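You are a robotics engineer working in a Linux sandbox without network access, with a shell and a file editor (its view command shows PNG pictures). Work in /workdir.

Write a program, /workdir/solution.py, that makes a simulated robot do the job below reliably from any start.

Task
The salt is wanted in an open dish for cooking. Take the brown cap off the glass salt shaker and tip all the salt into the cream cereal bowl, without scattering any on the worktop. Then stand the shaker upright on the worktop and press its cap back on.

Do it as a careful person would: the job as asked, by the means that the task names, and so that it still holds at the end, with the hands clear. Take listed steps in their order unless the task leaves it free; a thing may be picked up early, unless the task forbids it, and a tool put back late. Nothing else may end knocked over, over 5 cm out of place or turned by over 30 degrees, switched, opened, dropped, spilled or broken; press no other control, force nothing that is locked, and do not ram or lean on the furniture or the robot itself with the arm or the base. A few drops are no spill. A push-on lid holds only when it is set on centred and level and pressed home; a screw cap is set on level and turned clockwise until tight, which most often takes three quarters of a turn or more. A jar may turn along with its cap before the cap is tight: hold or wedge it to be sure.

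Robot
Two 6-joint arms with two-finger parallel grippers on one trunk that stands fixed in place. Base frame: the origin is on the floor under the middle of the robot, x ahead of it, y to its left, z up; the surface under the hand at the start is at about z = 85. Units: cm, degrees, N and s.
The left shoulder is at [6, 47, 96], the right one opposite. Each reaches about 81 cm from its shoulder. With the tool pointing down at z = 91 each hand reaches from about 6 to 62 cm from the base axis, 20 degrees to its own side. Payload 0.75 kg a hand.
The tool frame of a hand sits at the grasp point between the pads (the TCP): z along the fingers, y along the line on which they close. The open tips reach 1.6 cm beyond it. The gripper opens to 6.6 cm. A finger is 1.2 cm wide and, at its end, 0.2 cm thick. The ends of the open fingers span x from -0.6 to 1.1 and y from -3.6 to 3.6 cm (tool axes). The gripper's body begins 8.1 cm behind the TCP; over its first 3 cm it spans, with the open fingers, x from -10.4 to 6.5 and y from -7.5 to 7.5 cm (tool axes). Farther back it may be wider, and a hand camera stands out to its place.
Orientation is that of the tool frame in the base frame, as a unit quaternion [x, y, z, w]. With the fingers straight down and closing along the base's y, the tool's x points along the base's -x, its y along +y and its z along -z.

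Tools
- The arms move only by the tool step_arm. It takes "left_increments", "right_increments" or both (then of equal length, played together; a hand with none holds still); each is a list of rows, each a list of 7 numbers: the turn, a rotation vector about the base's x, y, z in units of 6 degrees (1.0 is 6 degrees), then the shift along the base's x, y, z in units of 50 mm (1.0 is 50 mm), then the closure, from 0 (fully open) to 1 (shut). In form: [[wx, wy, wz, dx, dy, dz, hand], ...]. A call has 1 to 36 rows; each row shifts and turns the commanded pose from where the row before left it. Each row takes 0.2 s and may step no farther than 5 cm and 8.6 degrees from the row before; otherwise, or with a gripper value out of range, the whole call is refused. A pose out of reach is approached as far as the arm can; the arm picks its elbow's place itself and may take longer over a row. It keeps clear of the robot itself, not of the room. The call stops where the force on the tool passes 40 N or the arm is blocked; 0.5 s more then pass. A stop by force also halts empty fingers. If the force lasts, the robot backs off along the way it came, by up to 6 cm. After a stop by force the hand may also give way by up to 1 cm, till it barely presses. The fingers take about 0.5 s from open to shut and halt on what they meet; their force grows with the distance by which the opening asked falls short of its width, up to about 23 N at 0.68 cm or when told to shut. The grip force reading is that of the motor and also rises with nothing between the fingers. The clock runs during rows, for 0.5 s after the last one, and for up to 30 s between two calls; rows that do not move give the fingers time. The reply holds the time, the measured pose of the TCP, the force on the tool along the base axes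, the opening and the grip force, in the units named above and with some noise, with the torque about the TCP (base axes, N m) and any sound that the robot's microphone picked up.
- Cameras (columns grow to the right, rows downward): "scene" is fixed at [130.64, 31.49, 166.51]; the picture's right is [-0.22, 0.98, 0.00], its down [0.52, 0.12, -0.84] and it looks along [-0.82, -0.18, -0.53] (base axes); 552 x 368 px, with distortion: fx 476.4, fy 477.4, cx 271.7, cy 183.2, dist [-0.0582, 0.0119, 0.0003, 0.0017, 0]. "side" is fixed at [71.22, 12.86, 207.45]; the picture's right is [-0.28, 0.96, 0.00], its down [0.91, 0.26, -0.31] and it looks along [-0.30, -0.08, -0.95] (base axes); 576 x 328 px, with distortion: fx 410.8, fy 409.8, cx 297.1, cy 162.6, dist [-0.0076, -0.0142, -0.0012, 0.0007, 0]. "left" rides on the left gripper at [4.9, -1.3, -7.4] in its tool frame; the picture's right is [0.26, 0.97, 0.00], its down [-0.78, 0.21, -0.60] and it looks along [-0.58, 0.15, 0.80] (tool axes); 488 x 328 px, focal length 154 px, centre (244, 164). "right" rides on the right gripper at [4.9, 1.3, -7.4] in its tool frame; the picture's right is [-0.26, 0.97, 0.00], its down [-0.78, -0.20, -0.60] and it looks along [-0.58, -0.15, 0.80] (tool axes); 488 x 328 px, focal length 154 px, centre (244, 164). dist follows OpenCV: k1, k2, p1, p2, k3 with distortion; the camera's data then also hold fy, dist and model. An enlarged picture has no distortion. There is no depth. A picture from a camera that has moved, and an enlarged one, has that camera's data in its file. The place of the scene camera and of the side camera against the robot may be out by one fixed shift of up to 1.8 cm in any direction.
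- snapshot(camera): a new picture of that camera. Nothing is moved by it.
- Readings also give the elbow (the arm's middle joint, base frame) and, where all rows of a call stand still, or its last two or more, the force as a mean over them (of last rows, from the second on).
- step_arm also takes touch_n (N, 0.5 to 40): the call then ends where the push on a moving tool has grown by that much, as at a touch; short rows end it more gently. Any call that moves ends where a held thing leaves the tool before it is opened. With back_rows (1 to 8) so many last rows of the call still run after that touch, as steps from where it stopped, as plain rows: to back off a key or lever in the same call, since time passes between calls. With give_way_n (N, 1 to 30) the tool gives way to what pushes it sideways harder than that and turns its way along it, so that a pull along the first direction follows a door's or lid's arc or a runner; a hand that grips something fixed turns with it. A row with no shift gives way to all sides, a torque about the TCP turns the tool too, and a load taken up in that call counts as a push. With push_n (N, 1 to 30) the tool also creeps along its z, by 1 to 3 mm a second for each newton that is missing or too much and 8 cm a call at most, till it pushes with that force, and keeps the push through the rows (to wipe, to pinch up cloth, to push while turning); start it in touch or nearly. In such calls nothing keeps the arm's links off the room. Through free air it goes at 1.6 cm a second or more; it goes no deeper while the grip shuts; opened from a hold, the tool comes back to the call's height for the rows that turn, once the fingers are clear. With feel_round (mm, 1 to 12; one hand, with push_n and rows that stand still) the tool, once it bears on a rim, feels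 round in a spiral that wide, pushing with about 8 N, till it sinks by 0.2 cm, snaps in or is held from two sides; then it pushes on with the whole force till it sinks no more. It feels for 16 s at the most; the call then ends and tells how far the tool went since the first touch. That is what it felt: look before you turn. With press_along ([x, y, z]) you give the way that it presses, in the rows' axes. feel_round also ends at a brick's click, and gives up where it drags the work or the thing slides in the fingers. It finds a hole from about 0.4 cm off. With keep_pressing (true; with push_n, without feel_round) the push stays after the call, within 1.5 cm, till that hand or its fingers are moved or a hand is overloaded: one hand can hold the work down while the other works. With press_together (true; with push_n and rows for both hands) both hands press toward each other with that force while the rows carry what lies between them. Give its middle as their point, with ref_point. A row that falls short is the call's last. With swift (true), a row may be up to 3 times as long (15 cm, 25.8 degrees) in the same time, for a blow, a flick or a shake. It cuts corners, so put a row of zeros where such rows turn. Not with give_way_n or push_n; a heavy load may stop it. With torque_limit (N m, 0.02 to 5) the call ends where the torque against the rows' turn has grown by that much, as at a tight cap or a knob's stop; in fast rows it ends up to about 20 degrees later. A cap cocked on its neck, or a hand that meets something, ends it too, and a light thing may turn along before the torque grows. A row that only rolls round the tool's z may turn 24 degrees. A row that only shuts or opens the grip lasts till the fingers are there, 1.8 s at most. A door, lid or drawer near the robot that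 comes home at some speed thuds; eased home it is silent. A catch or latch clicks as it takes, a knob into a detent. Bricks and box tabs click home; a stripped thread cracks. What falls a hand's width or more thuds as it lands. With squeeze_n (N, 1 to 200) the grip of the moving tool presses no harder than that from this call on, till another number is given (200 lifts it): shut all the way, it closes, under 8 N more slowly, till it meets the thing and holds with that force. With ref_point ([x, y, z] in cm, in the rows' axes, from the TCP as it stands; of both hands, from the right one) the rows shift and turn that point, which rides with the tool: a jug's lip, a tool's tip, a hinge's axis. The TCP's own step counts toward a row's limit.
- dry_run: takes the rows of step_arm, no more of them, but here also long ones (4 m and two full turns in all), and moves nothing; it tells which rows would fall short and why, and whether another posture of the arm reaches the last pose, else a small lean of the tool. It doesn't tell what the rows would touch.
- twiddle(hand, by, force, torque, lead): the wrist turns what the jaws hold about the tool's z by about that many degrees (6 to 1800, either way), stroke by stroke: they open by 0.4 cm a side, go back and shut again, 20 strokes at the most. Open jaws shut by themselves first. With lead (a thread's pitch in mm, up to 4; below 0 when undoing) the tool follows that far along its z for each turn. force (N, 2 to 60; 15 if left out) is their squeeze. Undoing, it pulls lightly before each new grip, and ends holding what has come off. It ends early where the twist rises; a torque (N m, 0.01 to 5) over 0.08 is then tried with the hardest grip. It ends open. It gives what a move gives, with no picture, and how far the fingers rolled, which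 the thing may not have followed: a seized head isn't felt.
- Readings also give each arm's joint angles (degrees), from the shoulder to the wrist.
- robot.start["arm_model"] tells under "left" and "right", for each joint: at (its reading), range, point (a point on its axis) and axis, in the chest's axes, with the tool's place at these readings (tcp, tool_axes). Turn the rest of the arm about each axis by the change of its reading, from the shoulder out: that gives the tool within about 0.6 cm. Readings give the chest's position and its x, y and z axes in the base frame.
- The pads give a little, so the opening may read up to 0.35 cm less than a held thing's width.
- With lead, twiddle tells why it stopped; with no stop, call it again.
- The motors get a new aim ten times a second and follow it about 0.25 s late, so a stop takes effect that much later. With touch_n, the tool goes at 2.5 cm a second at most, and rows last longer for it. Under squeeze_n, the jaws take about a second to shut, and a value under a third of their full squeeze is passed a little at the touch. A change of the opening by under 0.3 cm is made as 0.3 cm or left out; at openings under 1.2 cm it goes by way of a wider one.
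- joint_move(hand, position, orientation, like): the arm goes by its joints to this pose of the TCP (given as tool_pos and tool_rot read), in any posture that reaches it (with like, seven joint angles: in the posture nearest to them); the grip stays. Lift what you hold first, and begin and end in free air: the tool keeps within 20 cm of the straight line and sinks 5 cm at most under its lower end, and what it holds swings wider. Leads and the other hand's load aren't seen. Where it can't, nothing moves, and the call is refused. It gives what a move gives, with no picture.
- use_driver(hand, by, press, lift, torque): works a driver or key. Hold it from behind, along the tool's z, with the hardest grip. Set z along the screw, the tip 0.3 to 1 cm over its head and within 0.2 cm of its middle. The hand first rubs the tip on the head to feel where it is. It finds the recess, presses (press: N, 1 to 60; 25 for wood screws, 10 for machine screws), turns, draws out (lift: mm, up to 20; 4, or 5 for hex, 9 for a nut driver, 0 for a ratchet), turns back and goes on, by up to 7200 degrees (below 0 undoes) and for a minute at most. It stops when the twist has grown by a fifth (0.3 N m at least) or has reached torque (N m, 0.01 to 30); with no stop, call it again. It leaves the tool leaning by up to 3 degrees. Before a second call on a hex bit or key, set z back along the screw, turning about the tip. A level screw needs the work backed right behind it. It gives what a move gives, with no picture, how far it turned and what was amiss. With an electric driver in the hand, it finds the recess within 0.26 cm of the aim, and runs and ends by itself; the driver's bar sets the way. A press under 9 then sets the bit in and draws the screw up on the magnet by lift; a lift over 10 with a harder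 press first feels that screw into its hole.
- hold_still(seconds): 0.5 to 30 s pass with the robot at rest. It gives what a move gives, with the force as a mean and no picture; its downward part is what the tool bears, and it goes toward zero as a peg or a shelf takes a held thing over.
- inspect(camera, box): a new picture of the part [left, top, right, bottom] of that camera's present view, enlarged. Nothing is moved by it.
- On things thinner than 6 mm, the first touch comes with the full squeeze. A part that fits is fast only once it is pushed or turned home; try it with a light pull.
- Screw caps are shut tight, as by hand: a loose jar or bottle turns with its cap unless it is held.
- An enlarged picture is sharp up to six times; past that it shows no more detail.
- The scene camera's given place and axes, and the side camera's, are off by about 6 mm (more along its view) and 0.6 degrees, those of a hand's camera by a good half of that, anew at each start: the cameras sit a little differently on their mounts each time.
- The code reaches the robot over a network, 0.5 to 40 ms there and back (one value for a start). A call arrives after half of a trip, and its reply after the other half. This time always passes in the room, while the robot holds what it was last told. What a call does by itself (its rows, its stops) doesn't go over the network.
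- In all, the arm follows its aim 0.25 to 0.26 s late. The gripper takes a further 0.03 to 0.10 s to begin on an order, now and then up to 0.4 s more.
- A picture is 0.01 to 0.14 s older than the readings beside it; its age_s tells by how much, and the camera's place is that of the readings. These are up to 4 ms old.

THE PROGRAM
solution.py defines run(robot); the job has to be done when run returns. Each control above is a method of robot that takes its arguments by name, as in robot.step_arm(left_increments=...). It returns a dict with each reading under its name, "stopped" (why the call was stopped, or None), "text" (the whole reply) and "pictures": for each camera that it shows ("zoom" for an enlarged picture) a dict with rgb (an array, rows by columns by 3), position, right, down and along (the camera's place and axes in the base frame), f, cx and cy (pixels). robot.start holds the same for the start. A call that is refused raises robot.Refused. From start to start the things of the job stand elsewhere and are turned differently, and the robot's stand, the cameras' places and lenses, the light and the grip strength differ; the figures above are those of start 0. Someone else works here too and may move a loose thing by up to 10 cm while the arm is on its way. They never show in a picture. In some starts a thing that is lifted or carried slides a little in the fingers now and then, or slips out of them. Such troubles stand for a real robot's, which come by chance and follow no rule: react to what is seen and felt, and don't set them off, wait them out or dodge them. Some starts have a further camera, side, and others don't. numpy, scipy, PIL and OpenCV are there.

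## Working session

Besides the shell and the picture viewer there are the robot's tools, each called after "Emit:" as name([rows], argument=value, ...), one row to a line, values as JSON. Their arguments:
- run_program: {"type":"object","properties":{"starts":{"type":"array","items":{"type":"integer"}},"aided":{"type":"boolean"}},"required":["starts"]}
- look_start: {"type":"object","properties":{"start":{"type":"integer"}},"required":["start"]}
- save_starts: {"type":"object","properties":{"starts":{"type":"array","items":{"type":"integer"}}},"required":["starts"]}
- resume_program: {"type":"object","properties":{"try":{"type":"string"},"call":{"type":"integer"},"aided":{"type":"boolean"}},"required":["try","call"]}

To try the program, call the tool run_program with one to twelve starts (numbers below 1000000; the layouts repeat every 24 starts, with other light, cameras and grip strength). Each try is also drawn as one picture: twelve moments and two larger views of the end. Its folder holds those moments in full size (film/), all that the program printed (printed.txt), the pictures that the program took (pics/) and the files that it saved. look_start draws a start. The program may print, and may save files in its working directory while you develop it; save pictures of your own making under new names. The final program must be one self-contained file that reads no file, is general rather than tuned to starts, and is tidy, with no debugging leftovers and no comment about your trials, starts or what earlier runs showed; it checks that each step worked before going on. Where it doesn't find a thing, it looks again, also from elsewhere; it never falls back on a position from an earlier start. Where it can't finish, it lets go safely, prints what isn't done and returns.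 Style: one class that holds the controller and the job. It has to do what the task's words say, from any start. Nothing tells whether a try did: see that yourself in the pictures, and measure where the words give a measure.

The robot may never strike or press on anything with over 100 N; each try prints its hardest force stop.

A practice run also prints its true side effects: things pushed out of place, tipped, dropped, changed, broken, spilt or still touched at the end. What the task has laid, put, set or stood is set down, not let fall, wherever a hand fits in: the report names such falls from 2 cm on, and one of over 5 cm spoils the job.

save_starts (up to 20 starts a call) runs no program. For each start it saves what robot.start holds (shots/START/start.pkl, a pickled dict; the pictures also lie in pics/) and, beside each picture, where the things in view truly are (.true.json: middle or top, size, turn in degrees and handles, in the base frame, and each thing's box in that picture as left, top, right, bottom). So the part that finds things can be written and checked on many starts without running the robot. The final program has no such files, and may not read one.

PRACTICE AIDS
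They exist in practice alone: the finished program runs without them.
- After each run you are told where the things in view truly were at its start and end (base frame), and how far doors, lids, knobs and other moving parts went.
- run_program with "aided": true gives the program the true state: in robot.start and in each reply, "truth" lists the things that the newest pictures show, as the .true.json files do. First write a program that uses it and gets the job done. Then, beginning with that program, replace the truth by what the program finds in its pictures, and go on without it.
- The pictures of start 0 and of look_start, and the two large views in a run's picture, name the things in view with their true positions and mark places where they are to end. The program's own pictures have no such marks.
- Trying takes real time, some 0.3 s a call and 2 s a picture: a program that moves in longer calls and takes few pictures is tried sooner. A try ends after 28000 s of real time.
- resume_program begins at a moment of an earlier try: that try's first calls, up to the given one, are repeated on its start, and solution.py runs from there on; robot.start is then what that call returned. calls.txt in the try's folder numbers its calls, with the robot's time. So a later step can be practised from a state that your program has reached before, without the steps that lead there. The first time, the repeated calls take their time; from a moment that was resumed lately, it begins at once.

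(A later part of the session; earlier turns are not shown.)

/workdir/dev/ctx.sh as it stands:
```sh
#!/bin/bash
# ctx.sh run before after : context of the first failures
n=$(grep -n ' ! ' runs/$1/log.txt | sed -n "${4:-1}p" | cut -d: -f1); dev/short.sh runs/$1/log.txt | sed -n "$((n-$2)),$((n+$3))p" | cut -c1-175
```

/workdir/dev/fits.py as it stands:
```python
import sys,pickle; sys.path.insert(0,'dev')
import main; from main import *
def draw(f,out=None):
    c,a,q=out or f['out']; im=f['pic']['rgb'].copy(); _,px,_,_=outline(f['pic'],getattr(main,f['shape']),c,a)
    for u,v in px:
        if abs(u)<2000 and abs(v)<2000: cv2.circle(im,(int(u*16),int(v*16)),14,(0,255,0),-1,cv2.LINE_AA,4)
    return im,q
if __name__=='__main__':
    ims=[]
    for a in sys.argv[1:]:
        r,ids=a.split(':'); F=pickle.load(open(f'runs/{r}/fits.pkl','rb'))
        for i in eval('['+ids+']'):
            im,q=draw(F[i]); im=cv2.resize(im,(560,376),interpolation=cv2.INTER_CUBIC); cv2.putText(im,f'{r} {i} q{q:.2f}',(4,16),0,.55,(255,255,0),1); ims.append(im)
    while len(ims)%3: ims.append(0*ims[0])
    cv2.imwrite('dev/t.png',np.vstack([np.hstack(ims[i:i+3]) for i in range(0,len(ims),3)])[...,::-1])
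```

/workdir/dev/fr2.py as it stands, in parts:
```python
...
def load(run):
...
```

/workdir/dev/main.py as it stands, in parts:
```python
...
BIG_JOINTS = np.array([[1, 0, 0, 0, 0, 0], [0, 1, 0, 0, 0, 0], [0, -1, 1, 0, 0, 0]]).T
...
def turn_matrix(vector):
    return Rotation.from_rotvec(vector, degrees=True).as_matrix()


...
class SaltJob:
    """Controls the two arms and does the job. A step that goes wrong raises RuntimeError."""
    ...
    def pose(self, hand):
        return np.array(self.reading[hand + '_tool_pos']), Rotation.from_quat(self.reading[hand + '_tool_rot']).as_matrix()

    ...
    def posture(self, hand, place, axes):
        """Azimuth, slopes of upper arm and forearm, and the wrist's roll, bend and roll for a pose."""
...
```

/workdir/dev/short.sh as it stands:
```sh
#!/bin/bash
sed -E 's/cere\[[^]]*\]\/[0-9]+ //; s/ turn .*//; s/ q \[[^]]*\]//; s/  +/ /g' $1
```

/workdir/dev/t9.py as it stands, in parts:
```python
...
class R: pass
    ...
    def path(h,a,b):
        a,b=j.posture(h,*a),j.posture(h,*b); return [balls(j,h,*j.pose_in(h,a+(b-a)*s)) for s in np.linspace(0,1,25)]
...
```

View /workdir/dev/t.png

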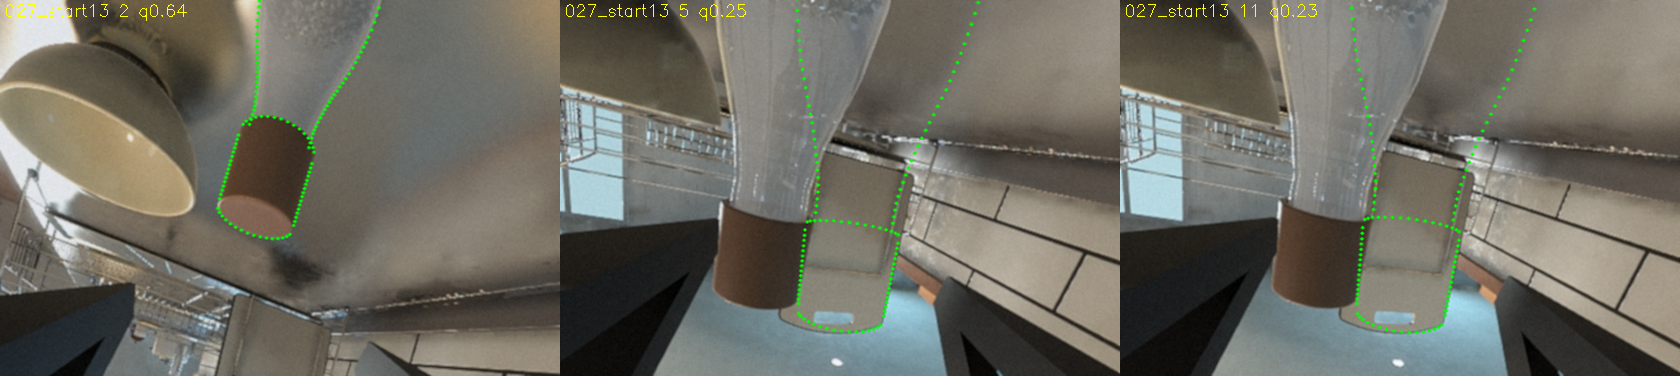

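```bash
cd /workdir; grep -E '#(11|12|20|21) step' runs/027_start13/log.txt; n=$(grep -n ' ! ' runs/027_start2/log.txt | cut -d: -f1 | head -12 | tr '\n' ' '); echo $n; dev/ctx.sh 027_start2 14 2 1; echo ......; dev/ctx.sh 027_start2 40 2 5
```

```text
   7.4       #11 step l n=23 [ 51.17  11.55 101.95] q [ 26.  25.  76.  48.  56. -72.] F [-17.   9.  -3.] w 6.59
  14.4       #12 step l n=2 [ 51.89  11.27 103.6 ] q [ 26.  25.  74.  47.  56. -71.] F [ 1. -0. -9.] w 6.59
  19.2       #20 step l n=8 [51.87  9.43 93.89] q [  25.   34.   94.  100.   50. -130.] F [ 2. -2.  5.] w 6.59
  21.4       #21 step l n=1 [52.36  9.08 93.5 ] q [  24.   36.   91.   99.   51. -129.] F [-15.   6.   3.] w 6.59
107 108 173 174 384 438 457 458 479 480 507 543
 65.6 #76 step r n=2 [42.45 12.79 92.45] F [-10. -20. 4.] w 6.6
 66.7 #78 FIT20 capped_shape [42.45 13.05 95.87] [-0.9 1.6] d [-0.12 -0.09 0.01] q 0.61 | salt[42.7, 12.9, 90.2]/0 lid[42.7, 12.9, 96.0]/0
 66.7 #79 step r n=1 [42.29 12.75 91.88] F [ 4. 8. -7.] w 6.6
 67.5 #80 step r n=1 [42.25 12.81 92.07] F [ 6. 18. -9.] w 6.6
 68.2 #81 step r n=1 [42.23 12.85 92.46] F [10. 22. -9.] w 6.6
 69.0 #83 FIT21 capped_shape [42.47 13.08 95.93] [-0.9 1.6] d [0.02 0.02 0.06] q 0.59 | salt[42.7, 12.9, 90.2]/0 lid[42.7, 12.9, 96.0]/0
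 69.0 #84 step r n=5 [42.24 12.68 92.5 ] F [ 9. 21. -2.] w 3.42
 70.8 > take_cap_off
 70.8 > sight_shaker left -116.0
 70.8 #85 step l n=31 [ 45.99 17.61 102.4 ] F [-18. 8. -2.] w 6.03
 77.5 #86 step l n=1 [ 46.08 17.32 103.71] F [ 1. 0. -6.] w 6.03
 78.2 #87 SCAN capped_shape 0.36 [42.1 13.4] 0.24 [40.3 9.5] 0.18 [44.5 16.7] | salt[42.8, 12.6, 90.3]/1 lid[42.8, 12.6, 96.2]/1
 78.2 #88 FIT22 capped_shape [41.94 13.13 95.31] [-4.1 -0.7] d [-0.12 -0.22 -0.69] q 0.35 | salt[42.8, 12.6, 90.4]/1 lid[42.8, 12.6, 96.2]/1
 78.2 #89 FIT23 capped_shape [39.86 9.22 96.14] [0.3 1.2] d [-0.41 -0.23 0.14] q 0.22 | salt[42.8, 12.6, 90.4]/1 lid[42.8, 12.6, 96.2]/1
 78.2 ! sight_shaker RuntimeError('the left camera does not show the shaker')
 78.2 ! take_cap_off RuntimeError('the left camera does not show the shaker')
 78.2 > recover
......
 291.4 > keep_cap_aside
 291.4 #298 step l n=6 [40.85 12.37 99.5 ] F [ 1. -1. -9.] w 3.54
 293.1 #299 step l n=6 [ 44.92 22.67 101.17] F [21. -2. -2.] w 3.54
 294.8 > find_mouth
 294.8 #301 FIT70 cap_shape [ 44.96 22.4 100.02] [ 0.3 -0.1] d [-0.01 -0.01 -0.05] q 0.64 | salt[41.7, 12.5, 90.2]/0 lid[46.1, 23.1, 101.7]/6
 294.8 #302 step l n=6 [ 40.02 12.3 100.98] F [17. -7. -2.] w 3.54
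 296.7 #304 FIT71 open_shape [40.66 11.22 93.43] [-3.2 -4. ] d [-0.13 -1.26 -0.74] q 0.63 | salt[41.7, 12.5, 90.2]/0 lid[41.3, 12.6, 101.5]/1
 296.7 #305 step l n=2 [39.95 11.32 98.87] F [3. 0. 5.] w 3.54
 297.7 #307 FIT72 cap_shape [40.04 11.11 97.71] [-3.7 -4.6] d [-0.02 -0.04 0.01] q 0.63 | salt[41.7, 12.5, 90.2]/0 lid[41.3, 11.6, 99.3]/1
 297.7 #308 FIT73 open_shape [40.71 12.08 94.42] [-2.8 -3.9] d [0.05 0.86 0.99] q 0.74 | salt[41.7, 12.5, 90.2]/0 lid[41.3, 11.6, 99.3]/1
 297.7 #309 step l n=6 [39.21 12.7 98.06] F [16. -7. -4.] w 3.54
 299.7 #311 FIT74 cap_shape [39.67 12.3 97.04] [-22.9 5.9] d [-0.02 0.01 -0.02] q 0.57 | salt[41.7, 12.5, 90.2]/0 lid[41.1, 13.1, 98.4]/24
 299.7 #312 FIT75 open_shape [40.31 11.81 94.64] [-2.7 -3.2] d [-0.4 -0.27 0.22] q 0.73 | salt[41.7, 12.5, 90.2]/0 lid[41.2, 13.1, 98.4]/24
 299.7 = find_mouth (array([40.31, 11.81, 94.64]), array([-0.05, -0.06, 1. ]))
 299.7 #313 step l n=1 [38.68 12.48 97.49] F [16. -6. -4.] w 3.54
 300.6 #314 step l n=2 [38.44 12.54 97.11] F [11. -5. -6.] w 3.54
 301.6 #316 step l n=1 [38.42 12.59 97.01] F [10. -3. -5.] w 3.54
 302.3 #318 step l n=3 [39.34 12.17 96.8 ] F [ 4. -0. -5.] w 3.54
 303.5 #320 step l n=12 [40.1 11.79 96.55] F [ 5. -0. -7.] w 3.54
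 306.4 #322 step l n=9 [40.56 11.66 96.11] F [ 5. -2. -8.] w 3.54
 308.8 > keep_cap_aside
 308.8 #324 step l n=6 [ 40.82 11.56 100.76] F [ 1. -0. -10.] w 3.51
 310.6 #325 step l n=6 [ 45.25 21.73 101.62] F [-18. 1. -2.] w 3.54
 312.4 > find_mouth
 312.4 #327 FIT76 cap_shape [ 45.27 21.43 100.5 ] [1.1 1.2] d [0.04 0.01 0.03] q 0.64 | salt[42.2, 12.5, 90.2]/0 lid[46.4, 22.2, 102.1]/7
 312.4 #328 step l n=6 [ 39.99 11.61 101.25] F [ 3. -1. -7.] w 3.54
 314.2 #330 FIT77 open_shape [40.25 11.28 97.14] [-3. -4.8] d [-0.62 -0.3 2.49] q 0.38 | salt[42.2, 12.5, 90.2]/0 lid[41.2, 11.9, 101.8]/0
 314.2 > sight_shaker left -113.0
 314.2 #331 step l n=4 [ 44.22 18.75 103.94] F [ 0. -1. -8.] w 3.51
 315.7 #332 step l n=1 [ 43.93 19.08 104.04] F [10. -4. -3.] w 3.54
 316.5 #333 SCAN open_shape 0.49 [40.2 12.4] 0.41 [46.2 -1.4] 0.37 [32.7 6.7] | salt[42.2, 12.5, 90.2]/0 lid[44.7, 19.4, 104.5]/9
 316.5 #334 FIT78 open_shape [39.63 10.21 94.95] [ 1.2 -5.2] d [-0.53 -2.17 -1.05] q 0.51 | salt[42.2, 12.5, 90.2]/0 lid[44.7, 19.4, 104.5]/9
 316.5 = sight_shaker (array([39.63, 10.21, 94.95]), array([ 0.02, -0.09, 1. ]))
 316.5 #335 step l n=6 [ 38.66 10.27 100.51] F [3. 0. 6.] w 3.54
 318.5 #336 step l n=1 [ 39.13 10.19 100.12] F [-14. 8. -1.] w 3.54
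 319.2 #338 FIT79 cap_shape [39.21 9.97 98.98] [-2.9 -4.1] d [-0.02 -0.03 -0. ] q 0.63 | salt[42.2, 12.5, 90.2]/0 lid[40.4, 10.5, 100.6]/0
 319.2 #339 FIT80 open_shape [40.51 10.08 97.24] [-3.7 -8.2] d [ 0.88 -0.13 2.29] q 0.56 | salt[42.2, 12.5, 90.2]/0 lid[40.5, 10.5, 100.6]/0
 319.2 #340 step l n=6 [ 38.91 10.44 100.81] F [17. -7. -1.] w 3.54
 321.2 #342 FIT81 cap_shape [39.34 10.09 99.77] [-23. 3.7] d [-0.04 0.02 -0.04] q 0.58 | salt[42.2, 12.5, 90.2]/0 lid[40.7, 10.8, 101.3]/23
 321.2 #343 FIT82 open_shape [40.69 10.32 97.02] [-3.1 -6. ] d [ 0.17 0.24 -0.22] q 0.41 | salt[42.2, 12.5, 90.2]/0 lid[40.7, 10.8, 101.3]/23
 321.2 ! find_mouth RuntimeError('the shaker is no longer where it was seen')
 321.2 > keep_cap_aside
 321.2 #344 step l n=7 [ 45.18 21.71 101.33] F [-16. 3. -1.] w 3.54
```

```bash
cd /workdir; grep -n ' ! ' runs/027_start22/log.txt | head; grep -n ' ! ' runs/027_start2/log.txt | head -20; grep -n ' ! ' runs/027_start20/log.txt | head -8
```

```text
126:  99.6   ! pour RuntimeError('stopped in row 7 (right hand): the held thing left the tool; the commanded pose is now the measured one')
347: 292.2    ! find_mouth RuntimeError('the shaker is no longer where it was seen')
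367: 305.1    ! find_mouth RuntimeError('the shaker is no longer where it was seen')
386: 323.8    ! find_mouth RuntimeError('the left hand is held up')
404: 340.9    ! sight_shaker RuntimeError('there is no room for both hands at the shaker')
405: 340.9   ! find_mouth RuntimeError('there is no room for both hands at the shaker')
417: 358.1   ! find_mouth RuntimeError('the left hand is held up')
431: 379.9   ! find_mouth RuntimeError('the left hand is held up')
445: 398.7   ! find_mouth RuntimeError('the left hand is held up')
500: 457.4    ! sight_shaker RuntimeError('stopped in row 9 (left hand): the force on the tool passed its limit at 40 N (the readings are from after the stop); the commanded pose is now the measured one')
107:  78.2    ! sight_shaker RuntimeError('the left camera does not show the shaker')
108:  78.2   ! take_cap_off RuntimeError('the left camera does not show the shaker')
173: 135.5    ! sight_shaker RuntimeError('the left camera does not show the shaker')
174: 135.5   ! take_cap_off RuntimeError('the left camera does not show the shaker')
384: 321.2    ! find_mouth RuntimeError('the shaker is no longer where it was seen')
438: 358.1    ! find_mouth RuntimeError('the shaker is no longer where it was seen')
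457: 373.6     ! sight_shaker RuntimeError('there is no room for both hands at the shaker')
458: 373.6    ! find_mouth RuntimeError('there is no room for both hands at the shaker')
479: 391.1     ! sight_shaker RuntimeError('there is no room for both hands at the shaker')
480: 391.1    ! find_mouth RuntimeError('there is no room for both hands at the shaker')
507: 419.1   ! find_mouth RuntimeError('the shaker is no longer where it was seen')
543: 448.2   ! find_mouth RuntimeError('the shaker is no longer where it was seen')
576: 473.9   ! find_mouth RuntimeError('the shaker is no longer where it was seen')
591: 491.5   ! find_mouth RuntimeError('the left hand is held up')
651: 543.7    ! sight_shaker RuntimeError('there is no room for both hands at the shaker')
652: 543.7   ! find_mouth RuntimeError('there is no room for both hands at the shaker')
672: 564.8    ! sight_shaker RuntimeError('there is no room for both hands at the shaker')
673: 564.8   ! find_mouth RuntimeError('there is no room for both hands at the shaker')
696: 586.7    ! sight_shaker RuntimeError('there is no room for both hands at the shaker')
697: 586.7   ! find_mouth RuntimeError('there is no room for both hands at the shaker')
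317: 273.7    ! keep_cap_aside RuntimeError('stopped in row 2 (left hand): the force on the tool passed its limit at 40 N (the readings are from after the stop); the commanded pose is now the measured one')
318: 273.7   ! recover RuntimeError('stopped in row 2 (left hand): the force on the tool passed its limit at 40 N (the readings are from after the stop); the commanded pose is now the measured one')
372: 318.6   ! press_cap_home RuntimeError('the cap has not snapped home')
420: 364.9   ! press_cap_home RuntimeError('the cap has not snapped home')
469: 412.1   ! press_cap_home RuntimeError('the cap has not snapped home')
519: 459.7   ! press_cap_home RuntimeError('the cap has not snapped home')
570: 507.5   ! press_cap_home RuntimeError('the cap has not snapped home')
623: 557.0   ! press_cap_home RuntimeError('the cap has not snapped home')
```

```bash
cd /workdir; dev/short.sh runs/027_start22/log.txt | sed -n 325,390p | cut -c1-170; python3 dev/fits.py 027_start2:22,71,77,78,80,82
```

```text
 273.1 #319 step l n=3 [47.79 11.73 98.7 ] F [-6. 3. 1.] w 3.5
 274.2 #321 step l n=12 [46.63 12.17 98.02] F [13. -6. 1.] w 3.5
 277.4 #323 step l n=10 [46.3 12.38 97.94] F [-12. 5. -2.] w 3.5
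 280.0 > keep_cap_aside
 280.0 #325 step l n=6 [ 46.43 12.26 102.05] F [-6. 3. -8.] w 3.5
 281.8 #326 step l n=6 [ 49.52 23.95 102.73] F [23. -2. 0.] w 3.5
 283.6 > find_mouth
 283.6 #328 FIT78 cap_shape [ 49.57 23.62 101.48] [2.2 7.2] d [-0.03 -0.04 0.01] q 0.59 | salt[46.2, 12.4, 90.2]/0 lid[49.4, 23.8, 101.2]/7
 283.6 #329 step l n=7 [ 46.47 12.15 103.17] F [-19. 9. -3.] w 3.5
 285.7 #331 FIT79 open_shape [46.2 12.2 96.27] [ 2.2 -2.3] d [ 0. -0.07 0.13] q 0.56 | salt[46.2, 12.4, 90.2]/0 lid[46.4, 12.2, 101.4]/2
 285.7 > sight_shaker left -107.0
 285.7 #332 step l n=3 [ 48.8 19.72 103.75] F [ 0. -2. -8.] w 3.5
 287.0 #333 step l n=1 [ 48.56 19.97 104.12] F [23. -8. 2.] w 3.5
 287.7 #334 SCAN open_shape 0.40 [46.1 13.7] 0.39 [36.8 -0.7] 0.37 [37.1 5.3] | salt[46.2, 12.4, 90.2]/0 lid[48.7, 20.2, 102.4]/5
 287.7 #335 FIT80 open_shape [46.08 11.23 94.21] [2.4 5.8] d [-0.03 -2.43 -1.79] q 0.53 | salt[46.2, 12.4, 90.2]/0 lid[48.7, 20.2, 102.4]/5
 287.7 #336 FIT81 open_shape [36.07 -1.68 97.27] [-4.8 -7.6] d [-0.74 -0.94 1.27] q 0.56 | salt[46.2, 12.4, 90.2]/0 lid[48.7, 20.2, 102.4]/5
 287.7 #337 FIT82 open_shape [38.65 7.66 97.37] [1.6 8.5] d [1.55 2.4 1.37] q 0.37 | salt[46.2, 12.4, 90.2]/0 lid[48.6, 20.2, 102.4]/5
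 287.7 = sight_shaker (array([36.07, -1.68, 97.27]), array([-0.08, -0.13, 0.99]))
 287.7 #338 step l n=13 [ 35.93 -1.65 102.46] F [-15. 15. -3.] w 3.5
 291.5 #339 step l n=1 [ 36.52 -1.77 102.74] F [-17. 15. -4.] w 3.5
 292.2 #341 FIT83 cap_shape [ 36.63 -1.88 101.18] [4.3 2.1] d [ 0.08 0.04 -0.28] q 0.61 | salt[46.2, 12.4, 90.2]/0 lid[36.5, -1.7, 101.0]/3
 292.2 #342 FIT84 open_shape [36.43 -1.89 97.97] [ 2.7 -0.5] d [ 0.37 -0.21 0.7 ] q 0.31 | salt[46.2, 12.4, 90.2]/0 lid[36.6, -1.7, 101.0]/3
 292.2 ! find_mouth RuntimeError('the shaker is no longer where it was seen')
 292.2 > keep_cap_aside
 292.2 #343 step l n=13 [ 47.61 21.52 102.84] F [-21. 3. -3.] w 3.5
 295.7 > find_mouth
 295.7 #345 FIT85 cap_shape [ 47.61 21.17 101.27] [ 5.4 10.3] d [-0.07 0. -0.04] q 0.64 | salt[46.2, 12.4, 90.2]/0 lid[47.5, 21.3, 101.0]/11
 295.7 #346 step l n=13 [ 35.79 -1.42 103.39] F [-15. 17. -4.] w 3.5
 298.9 #348 FIT86 open_shape [35.7 -1.91 97.4 ] [ 3. -0.9] d [-0.37 -0.23 1.27] q 0.25 | salt[46.2, 12.4, 90.2]/0 lid[35.8, -1.3, 101.6]/1
 298.9 > sight_shaker left -116.0
 298.9 #349 step l n=3 [ 39.81 5.28 103.87] F [ 20. -14. 2.] w 3.5
 300.2 #350 step l n=1 [ 39.52 5.56 103.89] F [ 18. -14. 2.] w 3.5
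 301.0 #351 SCAN open_shape 0.36 [ 25.2 -13.5] 0.35 [38.4 -0.3] 0.31 [32.4 3.3] | salt[46.2, 12.4, 90.2]/0 lid[39.7, 5.8, 102.2]/5
 301.0 #352 FIT87 open_shape [ 26.62 -11.27 96.11] [ 1.3 -1.7] d [1.45 2.21 0.11] q 0.46 | salt[46.2, 12.4, 90.2]/0 lid[39.7, 5.8, 102.2]/5
 301.0 #353 FIT88 open_shape [38.6 1.02 96.67] [ 6.1 -1.8] d [0.23 1.3 0.67] q 0.37 | salt[46.2, 12.4, 90.2]/0 lid[39.7, 5.8, 102.2]/5
 301.0 #354 FIT89 open_shape [32.15 3.32 95.92] [-2.9 2.2] d [-0.21 0. -0.08] q 0.44 | salt[46.2, 12.4, 90.2]/0 lid[39.7, 5.8, 102.2]/5
 301.0 = sight_shaker (array([ 26.62, -11.27, 96.11]), array([ 0.02, -0.03, 1. ]))
 301.0 #355 step l n=11 [ 25.96 -10.86 101.7 ] F [-12. 21. -3.] w 3.5
 304.4 #356 step l n=1 [ 26.5 -11.22 101.95] F [-14. 20. -4.] w 3.5
 305.1 #358 FIT90 cap_shape [ 26.58 -11.25 100.37] [ 2.2 -1.2] d [-0.02 0. 0.03] q 0.53 | salt[46.2, 12.4, 90.2]/0 lid[26.5, -11.1, 100.2]/1
 305.1 #359 FIT91 cap_shape [ 26.58 -11.25 100.38] [ 2.4 -1.6] d [-0.01 0. 0.04] q 0.53 | salt[46.2, 12.4, 90.2]/0 lid[26.5, -11.1, 100.2]/1
 305.1 #360 FIT92 open_shape [ 28.38 -12.4 95.91] [ 3.2 -2.4] d [ 1.76 -1.13 -0.2 ] q 0.39 | salt[46.2, 12.4, 90.2]/0 lid[26.5, -11.1, 100.2]/1
 305.1 ! find_mouth RuntimeError('the shaker is no longer where it was seen')
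 305.1 > keep_cap_aside
 305.1 #361 step l n=18 [ 43.87 19.43 102.94] F [-18. 3. -3.] w 3.5
 309.6 > find_mouth
 309.6 #363 FIT93 cap_shape [ 43.88 19.05 101.42] [ 6.2 11. ] d [ 0.05 -0.04 0.01] q 0.59 | salt[46.2, 12.4, 90.2]/0 lid[43.7, 19.3, 101.1]/11
 309.6 #364 step l n=18 [ 26.4 -10.98 103.24] F [-15. 22. -5.] w 3.5
 313.9 #366 FIT94 open_shape [ 28.34 -11.75 95.79] [ 0.9 -1.1] d [ 1.73 -0.48 -0.34] q 0.37 | salt[46.2, 12.4, 90.2]/0 lid[26.5, -10.9, 101.5]/2
 313.9 > sight_shaker left -119.0
 313.9 #367 step l n=3 [ 30.59 -4.49 103.85] F [ 15. -19. 2.] w 3.5
 315.2 #368 step l n=1 [ 30.43 -4.13 103.79] F [ 16. -20. 3.] w 3.5
 316.0 #369 SCAN open_shape 0.36 [ 33.1 -17.4] 0.35 [ 39.4 -22.2] 0.34 [ 16. -18.9] | salt[46.2, 12.4, 90.2]/0 lid[30.6, -3.9, 102.1]/5
 316.0 #370 FIT95 open_shape [ 33.03 -19.3 95.13] [-0.7 -8.2] d [-0.09 -1.93 -0.87] q 0.35 | salt[46.2, 12.4, 90.2]/0 lid[30.6, -3.9, 102.1]/5
 316.0 #371 FIT96 open_shape [ 39.77 -22.68 95.96] [ 2.2 -11.3] d [ 0.35 -0.5 -0.04] q 0.47 | salt[46.2, 12.4, 90.2]/0 lid[30.6, -3.9, 102.1]/5
 316.0 #372 FIT97 open_shape [ 17.96 -17.78 96.33] [-3.9 -5.9] d [1.94 1.09 0.33] q 0.36 | salt[46.2, 12.4, 90.2]/0 lid[30.6, -3.9, 102.1]/5
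 316.0 = sight_shaker (array([ 39.77, -22.68, 95.96]), array([ 0.04, -0.2 , 0.98]))
 316.0 #373 step l n=12 [ 37.31 -19.14 99.54] F [ 4. -6. 2.] w 3.5
 319.6 #374 step l n=3 [ 37.53 -19.2 100.76] F [ 0. 0. -4.] w 3.5
 320.7 #375 step l n=3 [ 37.59 -19.26 100.47] F [ 1. -4. 5.] w 3.5
 321.9 #376 step l n=7 [31.4 -7.92 96.2 ] F [ 10. -18. -4.] w 3.5
 323.8 ! find_mouth RuntimeError('the left hand is held up')
 323.8 > keep_cap_aside
 323.8 #377 step l n=8 [ 31.58 -8.1 102.09] F [ -0. 0. -10.] w 3.5
 325.9 #378 step l n=16 [ 26.74 22.7 105.09] F [10. -8. -1.] w 3.5
 329.8 #379 step l n=2 [ 26.65 22.47 102.24] F [2. 3. 6.] w 3.5
```

View /workdir/dev/t.png

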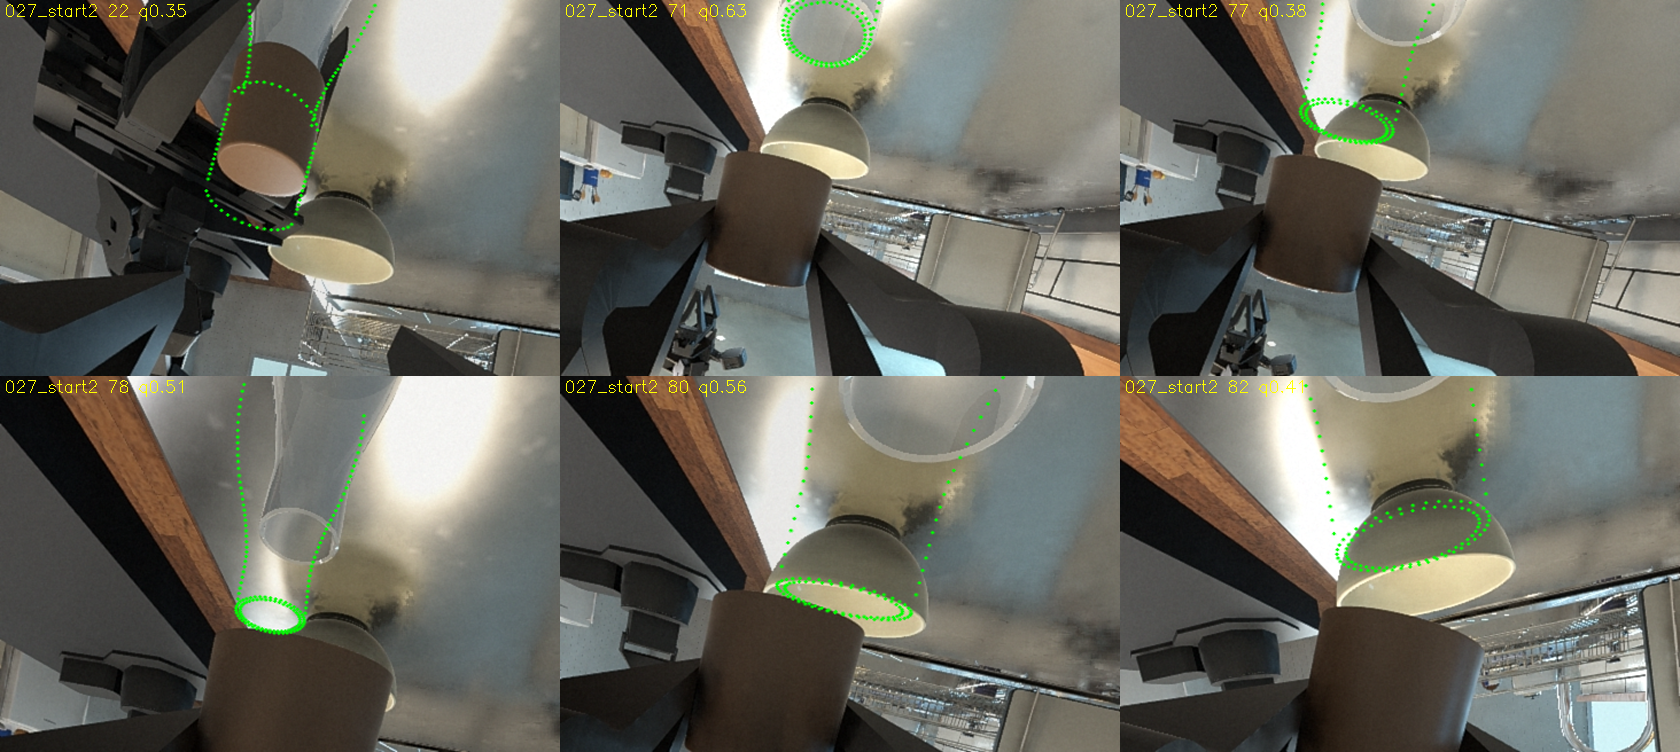

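```bash
cd /workdir; nproc; free -g | head -2; du -sh runs; cat > dev/ds.py <<'E'
import sys,pickle,glob; sys.path.insert(0,'dev')
import numpy as np
out=[]
for d in sorted(glob.glob('runs/02[5-9]_*')+glob.glob('runs/03*')):
    try: F=pickle.load(open(d+'/fits.pkl','rb'))
    except Exception: continue
    for i,f in enumerate(F):
        f['id']=(d[5:],i); f['hand']=f['pic']['position'][2]<135; out.append(f)
print(len(out))
import collections
print(collections.Counter((f['shape'],bool(f['hand'])) for f in out))
pickle.dump(out,open('/tmp/ds.pkl','wb'))
E
python3 dev/ds.py; dev/ctx.sh 027_start3 10 1 1; dev/ctx.sh 027_start15 12 1 1;  dev/short.sh runs/027_start20/log.txt | sed -n 295,375p | cut -c1-170
```

```text
2
               total        used        free      shared  buff/cache   available
Mem:               3           0           2           0           0           3
2.7G	runs
2020
Counter({('open_shape', True): 696, ('capped_shape', True): 548, ('cap_shape', True): 449, ('capped_shape', False): 289, ('rim_shape', True): 38})
 29.9 > sight_shaker left -113.0
 29.9 #41 step l n=30 [ 50.19 20.81 102.33] F [-22. 6. -5.] w 6.6
 36.4 #42 step l n=1 [ 50.21 20.39 103.8 ] F [-1. 1. -7.] w 6.6
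 37.1 #43 SCAN capped_shape 0.58 [47. 11.8] 0.39 [44.6 6.1] 0.34 [38.9 14.2] | salt[47.0, 12.5, 90.3]/0 lid[47.0, 12.5, 96.1]/0
 37.1 #44 FIT10 capped_shape [47.15 12.27 96.38] [2. 7.9] d [0.16 0.43 0.38] q 0.46 | salt[47.0, 12.5, 90.3]/0 lid[47.0, 12.5, 96.1]/0
 37.1 = sight_shaker (array([47.15, 12.27, 96.38]), array([0.04, 0.14, 0.99]))
 37.1 > close_in left -113.0 (12.2, 25.0, 5.0) [47.15 12.27 96.38] [0.04 0.14 0.99]
 37.1 #45 step l n=5 [ 50.26 20.32 104.04] F [15. -3. -0.] w 4.99
 39.4 #46 step l n=8 [49.15 17.93 99.75] F [ 4. -1. 4.] w 4.99
 41.5 #48 FIT11 capped_shape [48.16 12.95 96.66] [1. 7.7] d [1.01 0.68 0.28] q 0.33 | salt[47.0, 12.5, 90.3]/0 lid[47.0, 12.5, 96.2]/0
 41.5 ! close_in RuntimeError('the shaker is no longer where it was seen')
 41.5 ! take_cap_off RuntimeError('the shaker is no longer where it was seen')
 249.8 #337 SCAN open_shape 0.40 [45.1 -1.6] 0.35 [40.6 -2.5] 0.34 [31.9 0.2] | salt[42.2, -1.4, 90.2]/0 lid[44.6, 6.4, 102.4]/18
 249.8 #338 FIT75 open_shape [45.05 -2. 95.9 ] [ 2.9 -0.6] d [-0.08 -0.36 -0.1 ] q 0.40 | salt[42.2, -1.4, 90.2]/0 lid[44.6, 6.4, 102.3]/18
 249.8 #339 FIT76 open_shape [40.1 -3.61 95.1 ] [-3.8 3.4] d [-0.52 -1.08 -0.9 ] q 0.39 | salt[42.2, -1.4, 90.2]/0 lid[44.5, 6.4, 102.3]/18
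 249.8 #340 FIT77 open_shape [33.37 1.78 96.76] [8.1 2.1] d [1.45 1.61 0.76] q 0.46 | salt[42.2, -1.4, 90.2]/0 lid[44.5, 6.4, 102.3]/18
 249.8 = sight_shaker (array([33.37, 1.78, 96.76]), array([0.14, 0.04, 0.99]))
 249.8 #341 step l n=7 [ 33.83 1.75 102.37] F [ 1. -1. 5.] w 3.51
 252.4 #342 step l n=1 [ 34.03 1.56 102.07] F [-17. 10. -2.] w 3.51
 253.2 #344 FIT78 cap_shape [ 33.95 1.4 100.9 ] [ 5.6 -1.3] d [-0.02 -0.04 0. ] q 0.59 | salt[42.2, -1.4, 90.2]/0 lid[33.3, 1.0, 100.0]/1
 253.2 #345 FIT79 open_shape [34.75 1.56 99.12] [ 4.7 -4.3] d [ 1.38 -0.22 2.36] q 0.52 | salt[42.2, -1.4, 90.2]/0 lid[33.3, 1.0, 100.0]/1
 253.2 #346 step l n=7 [ 36.46 0.74 102.76] F [-21. 14. -3.] w 3.51
 255.3 #348 FIT80 cap_shape [ 36.01 0.85 101.68] [ 25.3 -14.6] d [ 0.02 -0.01 -0. ] q 0.60 | salt[42.2, -1.4, 90.2]/0 lid[35.3, 0.2, 100.7]/24
 255.3 #349 FIT81 open_shape [35.01 1.45 99.76] [ 6. -4.1] d [ 0.26 -0.11 0.64] q 0.45 | salt[42.2, -1.4, 90.2]/0 lid[35.3, 0.2, 100.7]/24
 255.3 ! find_mouth RuntimeError('the shaker is no longer where it was seen')
 255.3 > recover
 255.8 #338 FIT76 open_shape [46.19 -3.5 95.09] [-3.5 -0.9] d [ 0.52 -0.4 -0.34] q 0.76 | salt[46.1, -2.7, 90.2]/0 lid[45.7, -2.7, 101.5]/2
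 255.8 #339 step l n=1 [ 46.06 -3.55 100.54] F [-22. 16. -3.] w 3.49
 256.6 #341 FIT77 cap_shape [46.18 -3.76 99.17] [-3.6 -3.6] d [ 0.01 0. -0.01] q 0.64 | salt[46.1, -2.7, 90.2]/0 lid[46.5, -3.1, 99.9]/3
 256.6 #342 FIT78 open_shape [46.06 -3.34 95.18] [-3.7 -1.5] d [-0.13 0.16 0.1 ] q 0.80 | salt[46.1, -2.7, 90.2]/0 lid[46.5, -3.1, 99.9]/3
 256.6 #343 step l n=6 [47.69 -3.54 99.26] F [-13. 9. -0.] w 3.49
 258.9 #344 step l n=1 [47.41 -3.45 99.24] F [-26. 17. -3.] w 3.49
 259.6 #346 FIT79 cap_shape [47. -3.6 97.97] [19.4 -6.7] d [ 0.02 -0.02 0.05] q 0.60 | salt[46.1, -2.7, 90.2]/0 lid[47.2, -2.7, 98.8]/24
 259.6 #347 FIT80 open_shape [46. -3.76 95.04] [-3.5 -0.6] d [-0.06 -0.42 -0.14] q 0.75 | salt[46.1, -2.7, 90.2]/0 lid[47.2, -2.7, 98.8]/24
 259.6 = find_mouth (array([46. , -3.76, 95.04]), array([-0.06, -0.03, 1. ]))
 259.6 #348 step l n=1 [47.19 -3.79 97.36] F [ 30. -20. 2.] w 3.49
 260.6 #349 step l n=1 [47.27 -4.04 99.68] F [-14. 11. -5.] w 3.49
 261.3 #350 step l n=1 [47.18 -3.8 97.53] F [11. -8. 3.] w 3.49
 262.0 #351 step l n=1 [47.54 -3.75 97.6 ] F [ 5. -3. 3.] w 3.49
 263.0 #353 step l n=1 [47.67 -3.8 97.69] F [-1. 1. 2.] w 3.49
 263.7 #355 step l n=2 [46.93 -3.7 97.21] F [10. -6. 2.] w 3.49
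 264.7 #357 step l n=11 [45.82 -3.52 97.76] F [-27. 20. -2.] w 3.49
 267.5 #359 step l n=9 [45.39 -3.43 97.65] F [ 22. -15. 7.] w 3.49
 269.8 > recover
 269.8 > keep_cap_aside
 269.8 #361 step l n=5 [ 45.41 -3.42 100. ] F [-27. 20. -3.] w 3.49
 271.4 #362 step l n=2 [45.43 -3.4 99.8 ] F [-2. 1. -8.] w 3.49
 272.3 #363 step l n=2 [45.48 -3.19 98.08] F [-22. 14. -4.] w 3.49 stops so far: 1, the hardest at 40 N stopped in row 2 (left hand): the force on the tool passed its lim
 273.7 ! keep_cap_aside RuntimeError('stopped in row 2 (left hand): the force on the tool passed its limit at 40 N (the readings are from after the stop); the commanded p
 273.7 ! recover RuntimeError('stopped in row 2 (left hand): the force on the tool passed its limit at 40 N (the readings are from after the stop); the commanded pose is 
 273.7 > recover
 273.7 > keep_cap_aside
 273.7 #364 step l n=4 [ 45.62 -3.37 100.25] F [-18. 13. -1.] w 3.49 stops so far: 1, the hardest at 40 N
 275.0 #365 step l n=6 [ 47.43 7.04 101.62] F [ 21. -11. 0.] w 3.49 stops so far: 1, the hardest at 40 N
 276.8 > let_go right
 276.8 > park right
 276.8 > find_mouth
 276.8 #367 FIT81 cap_shape [ 47.44 6.74 100.26] [-0.4 -0.1] d [-0.03 0. -0.05] q 0.65 | salt[44.9, -2.5, 90.2]/0 lid[48.0, 7.3, 101.6]/3
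 276.8 #368 step l n=6 [ 44.86 -3.44 101.57] F [-20. 17. -3.] w 3.49 stops so far: 1, the hardest at 40 N
 278.6 #369 step l n=1 [ 45.3 -3.67 101.96] F [-21. 16. -4.] w 3.49 stops so far: 1, the hardest at 40 N
 279.4 #371 FIT82 open_shape [44.9 -3.54 94.9 ] [-4.2 -1.2] d [-0.52 0.11 -0.1 ] q 0.77 | salt[44.9, -2.5, 90.2]/0 lid[45.8, -3.3, 101.4]/0
 279.4 #372 step l n=1 [ 44.92 -3.44 100.21] F [ 22. -16. 0.] w 3.49 stops so far: 1, the hardest at 40 N
 280.2 #374 FIT83 cap_shape [45.02 -3.71 98.86] [-3. -1.7] d [ 0.02 -0.01 0.02] q 0.66 | salt[44.9, -2.5, 90.2]/0 lid[45.4, -3.1, 99.6]/1
 280.2 #375 FIT84 open_shape [44.8 -3.33 95.08] [-3.9 -0.8] d [-0.09 0.2 0.18] q 0.81 | salt[44.9, -2.5, 90.2]/0 lid[45.4, -3.1, 99.6]/1
 280.2 #376 step l n=6 [45.96 -3.15 99.27] F [-26. 17. -2.] w 3.49 stops so far: 1, the hardest at 40 N
 282.1 #378 FIT85 cap_shape [45.59 -3.33 97.96] [18.3 -5.3] d [ 0.03 0.01 -0.01] q 0.62 | salt[44.9, -2.5, 90.2]/0 lid[45.9, -2.6, 98.9]/23
 282.1 #379 FIT86 open_shape [44.73 -3.47 94.92] [-3.7 -0.8] d [-0.07 -0.14 -0.16] q 0.77 | salt[44.9, -2.5, 90.2]/0 lid[46.0, -2.6, 98.9]/23
 282.1 = find_mouth (array([44.73, -3.47, 94.92]), array([-0.06, -0.02, 1. ]))
 282.1 #380 step l n=1 [46. -3.52 98.13] F [-27. 20. -3.] w 3.49 stops so far: 1, the hardest at 40 N
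 283.2 #381 step l n=2 [46.15 -3.66 97.87] F [-20. 16. -1.] w 3.49 stops so far: 1, the hardest at 40 N
 284.2 #383 step l n=1 [46.23 -3.68 97.81] F [-21. 15. -1.] w 3.49 stops so far: 1, the hardest at 40 N
 284.9 #385 step l n=2 [45.8 -3.56 97.43] F [-7. 5. -0.] w 3.49 stops so far: 1, the hardest at 40 N
 285.9 #387 step l n=11 [44.67 -3.37 97.35] F [ 2. -0. 2.] w 3.49 stops so far: 1, the hardest at 40 N
 288.6 #389 step l n=9 [44.02 -3.27 96.49] F [12. -8. 5.] w 3.49 heard: snap stops so far: 1, the hardest at 40 N
 291.0 #391 step l n=5 [43.81 -3.13 95.84] F [13. -9. 2.] w 4.99 stops so far: 1, the hardest at 40 N
 292.8 > press_cap_home
 292.8 #393 FIT87 capped_shape [43.89 -3.4 95.18] [-3.4 -0.5] d [-0.25 -0.04 0.29] q 0.75 | salt[44.3, -2.5, 90.2]/0 lid[44.3, -2.5, 96.0]/0
 292.8 > close_in left -101.0 (12.2, 25.0, 5.0) [43.89 -3.4 95.18] [-0.06 -0.01 1. ] ()
 292.8 #394 step l n=5 [43.79 -3.13 95.79] F [10. -6. 2.] w 4.99 stops so far: 1, the hardest at 40 N
 294.4 #395 step l n=6 [43.92 -3.1 96.27] F [ 22. -14. -3.] w 4.99 stops so far: 1, the hardest at 40 N
 296.2 #396 step l n=1 [43.89 -3.05 96.37] F [ 20. -16. -3.] w 4.99 stops so far: 1, the hardest at 40 N
 296.9 #398 FIT88 capped_shape [43.82 -3.12 95.14] [-3.8 -1.6] d [-0.07 0.28 -0.04] q 0.83 | salt[44.3, -2.5, 90.2]/0 lid[44.3, -2.5, 96.0]/0
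 296.9 #399 step l n=1 [43.89 -2.77 96.34] F [ 8. -7. -5.] w 4.99 stops so far: 1, the hardest at 40 N
 297.8 #401 FIT89 capped_shape [43.78 -3.07 95.14] [-3.8 -1.7] d [-0.04 0.05 -0. ] q 0.82 | salt[44.3, -2.5, 90.2]/0 lid[44.3, -2.5, 96.0]/0
 297.8 #402 step l n=5 [43.89 -2.72 96.36] F [ 11. -10. 0.] w 3.55 stops so far: 1, the hardest at 40 N
 299.6 #403 step l n=2 [43.85 -2.78 96.28] F [ 9. -6. 6.] w 3.55 stops so far: 1, the hardest at 40 N
 300.6 #404 step l n=2 [43.85 -2.77 96.28] F [-8. 5. 4.] w 3.55 stops so far: 1, the hardest at 40 N
 301.5 #405 step l n=2 [43.99 -2.76 96.28] F [-16. 11. 6.] w 3.55 stops so far: 1, the hardest at 40 N
 302.4 #406 step l n=2 [43.99 -2.76 96.27] F [ 7. -6. 12.] w 3.55 stops so far: 1, the hardest at 40 N
 303.4 #407 step l n=2 [43.98 -2.75 96.26] F [ 1. -3. 13.] w 3.55 stops so far: 1, the hardest at 40 N
 304.3 #408 step l n=2 [43.98 -2.75 96.25] F [ 3. -2. 15.] w 3.55 stops so far: 1, the hardest at 40 N
 305.2 #409 step l n=2 [43.98 -2.76 96.24] F [ 9. -5. 19.] w 3.55 stops so far: 1, the hardest at 40 N
 306.2 #410 step l n=2 [43.98 -2.75 96.23] F [-3. 1. 19.] w 3.55 stops so far: 1, the hardest at 40 N
 307.1 #411 step l n=2 [43.96 -2.76 96.23] F [-4. 4. 20.] w 3.55 stops so far: 1, the hardest at 40 N
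 308.0 #412 step l n=2 [43.95 -2.76 96.12] F [-3. 4. 21.] w 3.55 stops so far: 1, the hardest at 40 N
 308.9 #413 step l n=2 [43.95 -2.72 96.05] F [-11. 8. 23.] w 3.52 stops so far: 1, the hardest at 40 N
 309.9 #414 step l n=2 [43.96 -2.73 95.91] F [-4. 0. 26.] w 3.52 stops so far: 1, the hardest at 40 N
 310.8 #415 step l n=2 [43.96 -2.76 95.88] F [-17. 11. 28.] w 3.52 stops so far: 1, the hardest at 40 N
 311.7 #416 step l n=8 [43.47 -2.13 95.93] F [-4. 2. -0.] w 3.52 stops so far: 1, the hardest at 40 N
 313.9 #417 step l n=4 [43.7 -2.52 95.91] F [-13. 11. 6.] w 3.52 stops so far: 1, the hardest at 40 N
 315.2 #418 step l n=2 [43.84 -2.76 95.94] F [ 8. -6. 0.] w 3.52 stops so far: 1, the hardest at 40 N
 316.1 #419 step l n=1 [43.96 -2.73 96.08] F [ 5. -4. 0.] w 3.52 stops so far: 1, the hardest at 40 N
 316.9 #420 step l n=5 [44.03 -2.73 96.2 ] F [-1. -2. -4.] w 5.02 stops so far: 1, the hardest at 40 N
 318.6 ! press_cap_home RuntimeError('the cap has not snapped home')
 318.6 > recover
 318.6 > let_go left
 318.6 > withdraw left
```

```bash
cd /workdir; cat > dev/fr4.py <<'E'
import sys,pickle,glob; sys.path.insert(0,'dev')
from main import *
np.set_printoptions(precision=2,suppress=True,linewidth=200)
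import types
def load(d):
    M=pickle.load(open(d+'/moves.pkl','rb')); st=dict(M[0][1]); st['pictures']={}
    job=SaltJob(types.SimpleNamespace(start=st))
    cmd={h:job.pose(h) for h in('left','right')}; out=[]
    for k,r in M[1:]:
        for h in('left','right'):
            rows=k.get(h+'_increments')
            if not rows: continue
            before=job.posture(h,*job.pose(h))@BIG_JOINTS
            p,a=cmd[h]; qs=[job.posture(h,p,a)@BIG_JOINTS]
            for w in rows:
                p=p+5*np.array(w[3:6]); a=turn_matrix(6*np.array(w[:3]))@a; qs.append(job.posture(h,p,a)@BIG_JOINTS)
            job.reading=r; cmd[h]=(p,a)
            now=job.posture(h,*job.pose(h))
            out.append(dict(hand=h,t=r['time_s'],q0=before,q1=now@BIG_JOINTS,c=np.array(qs),F=np.array(r[h+'_ft_force']),post=now,stop=r['stopped']))
            if r['stopped']: cmd={h:job.pose(h) for h in cmd}
        job.reading=r
    return out
if __name__=='__main__':
  for d in sorted(glob.glob('runs/02[67]_*')):
    O=load(d); s=d[5:].ljust(12)
    for h in('left','right'):
        for j in(1,2):
            for sg in(1,-1):
                e=[o['c'][-1][j]-o['q1'][j] for o in O if o['hand']==h and sg*(o['q1'][j]-o['q0'][j])>0.5 and sg*(o['c'][-1][j]-o['c'][-2][j])>0.05 and not o['stop']]
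                s+=' %5.2f±%.2f'%(np.median(e),1.48*np.median(np.abs(e-np.median(e)))) if len(e)>2 else ' '*11
            s+=' |'
    print(s)
E
python3 dev/fr4.py
```

```text
026_start1    2.33±1.00 -0.06±0.23 |  0.06±0.49 -1.18±0.64 |  1.21±0.38 -1.27±0.41 |  2.18±1.28  0.51±2.23 |
026_start10   1.47±0.95  0.11±0.64 |  0.31±0.65 -0.61±0.51 |  1.95±0.81 -1.15±1.17 |  0.89±1.12 -0.08±0.39 |
026_start11   2.92±0.21  0.07±0.29 |  1.01±0.36 -0.16±0.36 |  1.20±0.38 -1.05±0.52 |  1.40±0.26  0.24±0.98 |
026_start12   2.47±0.72 -0.13±0.40 | -0.09±0.53 -0.94±0.36 |  1.87±0.88 -0.06±0.26 |  1.09±0.48  0.47±0.72 |
026_start4    1.51±0.50 -0.27±0.73 |  0.28±0.71 -0.96±0.86 |  1.22±0.75 -1.26±0.11 |  2.35±0.70  0.64±2.01 |
026_start5    1.74±0.95 -0.68±1.16 |  0.93±0.43 -0.60±0.47 |  1.77±0.67 -0.87±0.91 |  0.69±0.83 -0.07±0.74 |
026_start6    2.40±0.51 -0.16±0.23 |  1.33±0.39 -0.07±0.39 |  1.26±0.80 -0.81±0.39 |  2.01±0.79  0.52±0.87 |
026_start7    2.37±0.31 -0.05±0.16 |  0.89±0.35 -0.04±0.26 |  1.04±0.39 -1.14±0.12 |  2.43±0.53 -0.03±1.41 |
026_start8    1.34±0.94 -0.90±0.41 |  0.00±1.06 -0.63±0.99 |  0.94±0.21 -1.00±0.13 |  1.63±1.19  0.08±1.62 |
026_start9    2.31±0.25 -0.17±0.27 |  1.62±0.56  0.24±0.35 |  1.23±0.38 -0.84±0.60 |  1.32±0.73  0.53±0.42 |
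027_start13   1.53±0.55 -0.41±0.19 | -0.13±0.77 -1.18±1.04 |                       |                       |
027_start14   2.31±0.33 -0.05±0.27 |  0.48±0.49 -0.69±0.32 |  2.82±1.13  0.03±0.30 |  0.98±0.59 -0.41±0.31 |
027_start15   2.44±0.13 -0.07±0.21 |  1.21±0.38 -0.06±0.28 |  1.20±0.32 -0.70±0.28 |  1.48±0.47  0.55±0.28 |
027_start16   2.40±0.49  0.35±0.27 | -0.38±0.57 -1.37±0.39 |  0.84±0.24 -1.42±0.19 |  2.18±1.14  1.29±1.21 |
027_start18   2.43±0.53  0.00±0.49 | -0.24±0.83 -1.26±0.47 |  1.97±0.52 -0.21±0.20 |  1.12±0.52  0.29±0.39 |
027_start19   2.32±0.19 -0.38±0.33 |  1.97±0.77  0.25±0.52 |  1.46±0.66 -0.93±0.23 |  1.65±0.33  0.54±0.42 |
027_start2    6.10±18.15  1.85±11.33 | -0.48±0.74 -1.18±0.73 |  1.58±0.65  0.02±0.29 |  1.36±0.36  0.06±0.39 |
027_start20   2.23±0.40 -0.70±0.63 |  0.58±0.95 -0.85±1.07 |  1.18±0.63 -0.89±0.47 |  1.44±0.49  0.07±0.70 |
027_start21   2.09±0.34 -0.17±0.15 | -0.12±0.34 -1.06±0.29 |  1.10±0.28 -1.04±0.18 |  1.43±0.58 -0.30±1.81 |
027_start22   1.83±1.14 -0.47±0.91 |  0.03±1.17 -1.24±1.26 |  1.94±0.79 -1.41±0.40 |  1.09±1.55 -0.27±1.51 |
027_start23   2.46±0.63 -0.29±0.54 |  4.70±5.99  3.43±2.15 |  2.25±1.57  0.04±0.30 |  1.22±0.53  0.12±0.24 |
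027_start3    2.93±0.52  0.56±0.40 | -0.62±0.61 -1.52±0.29 |  1.15±0.54 -1.43±0.23 |  3.11±0.66  1.45±1.48 |
```

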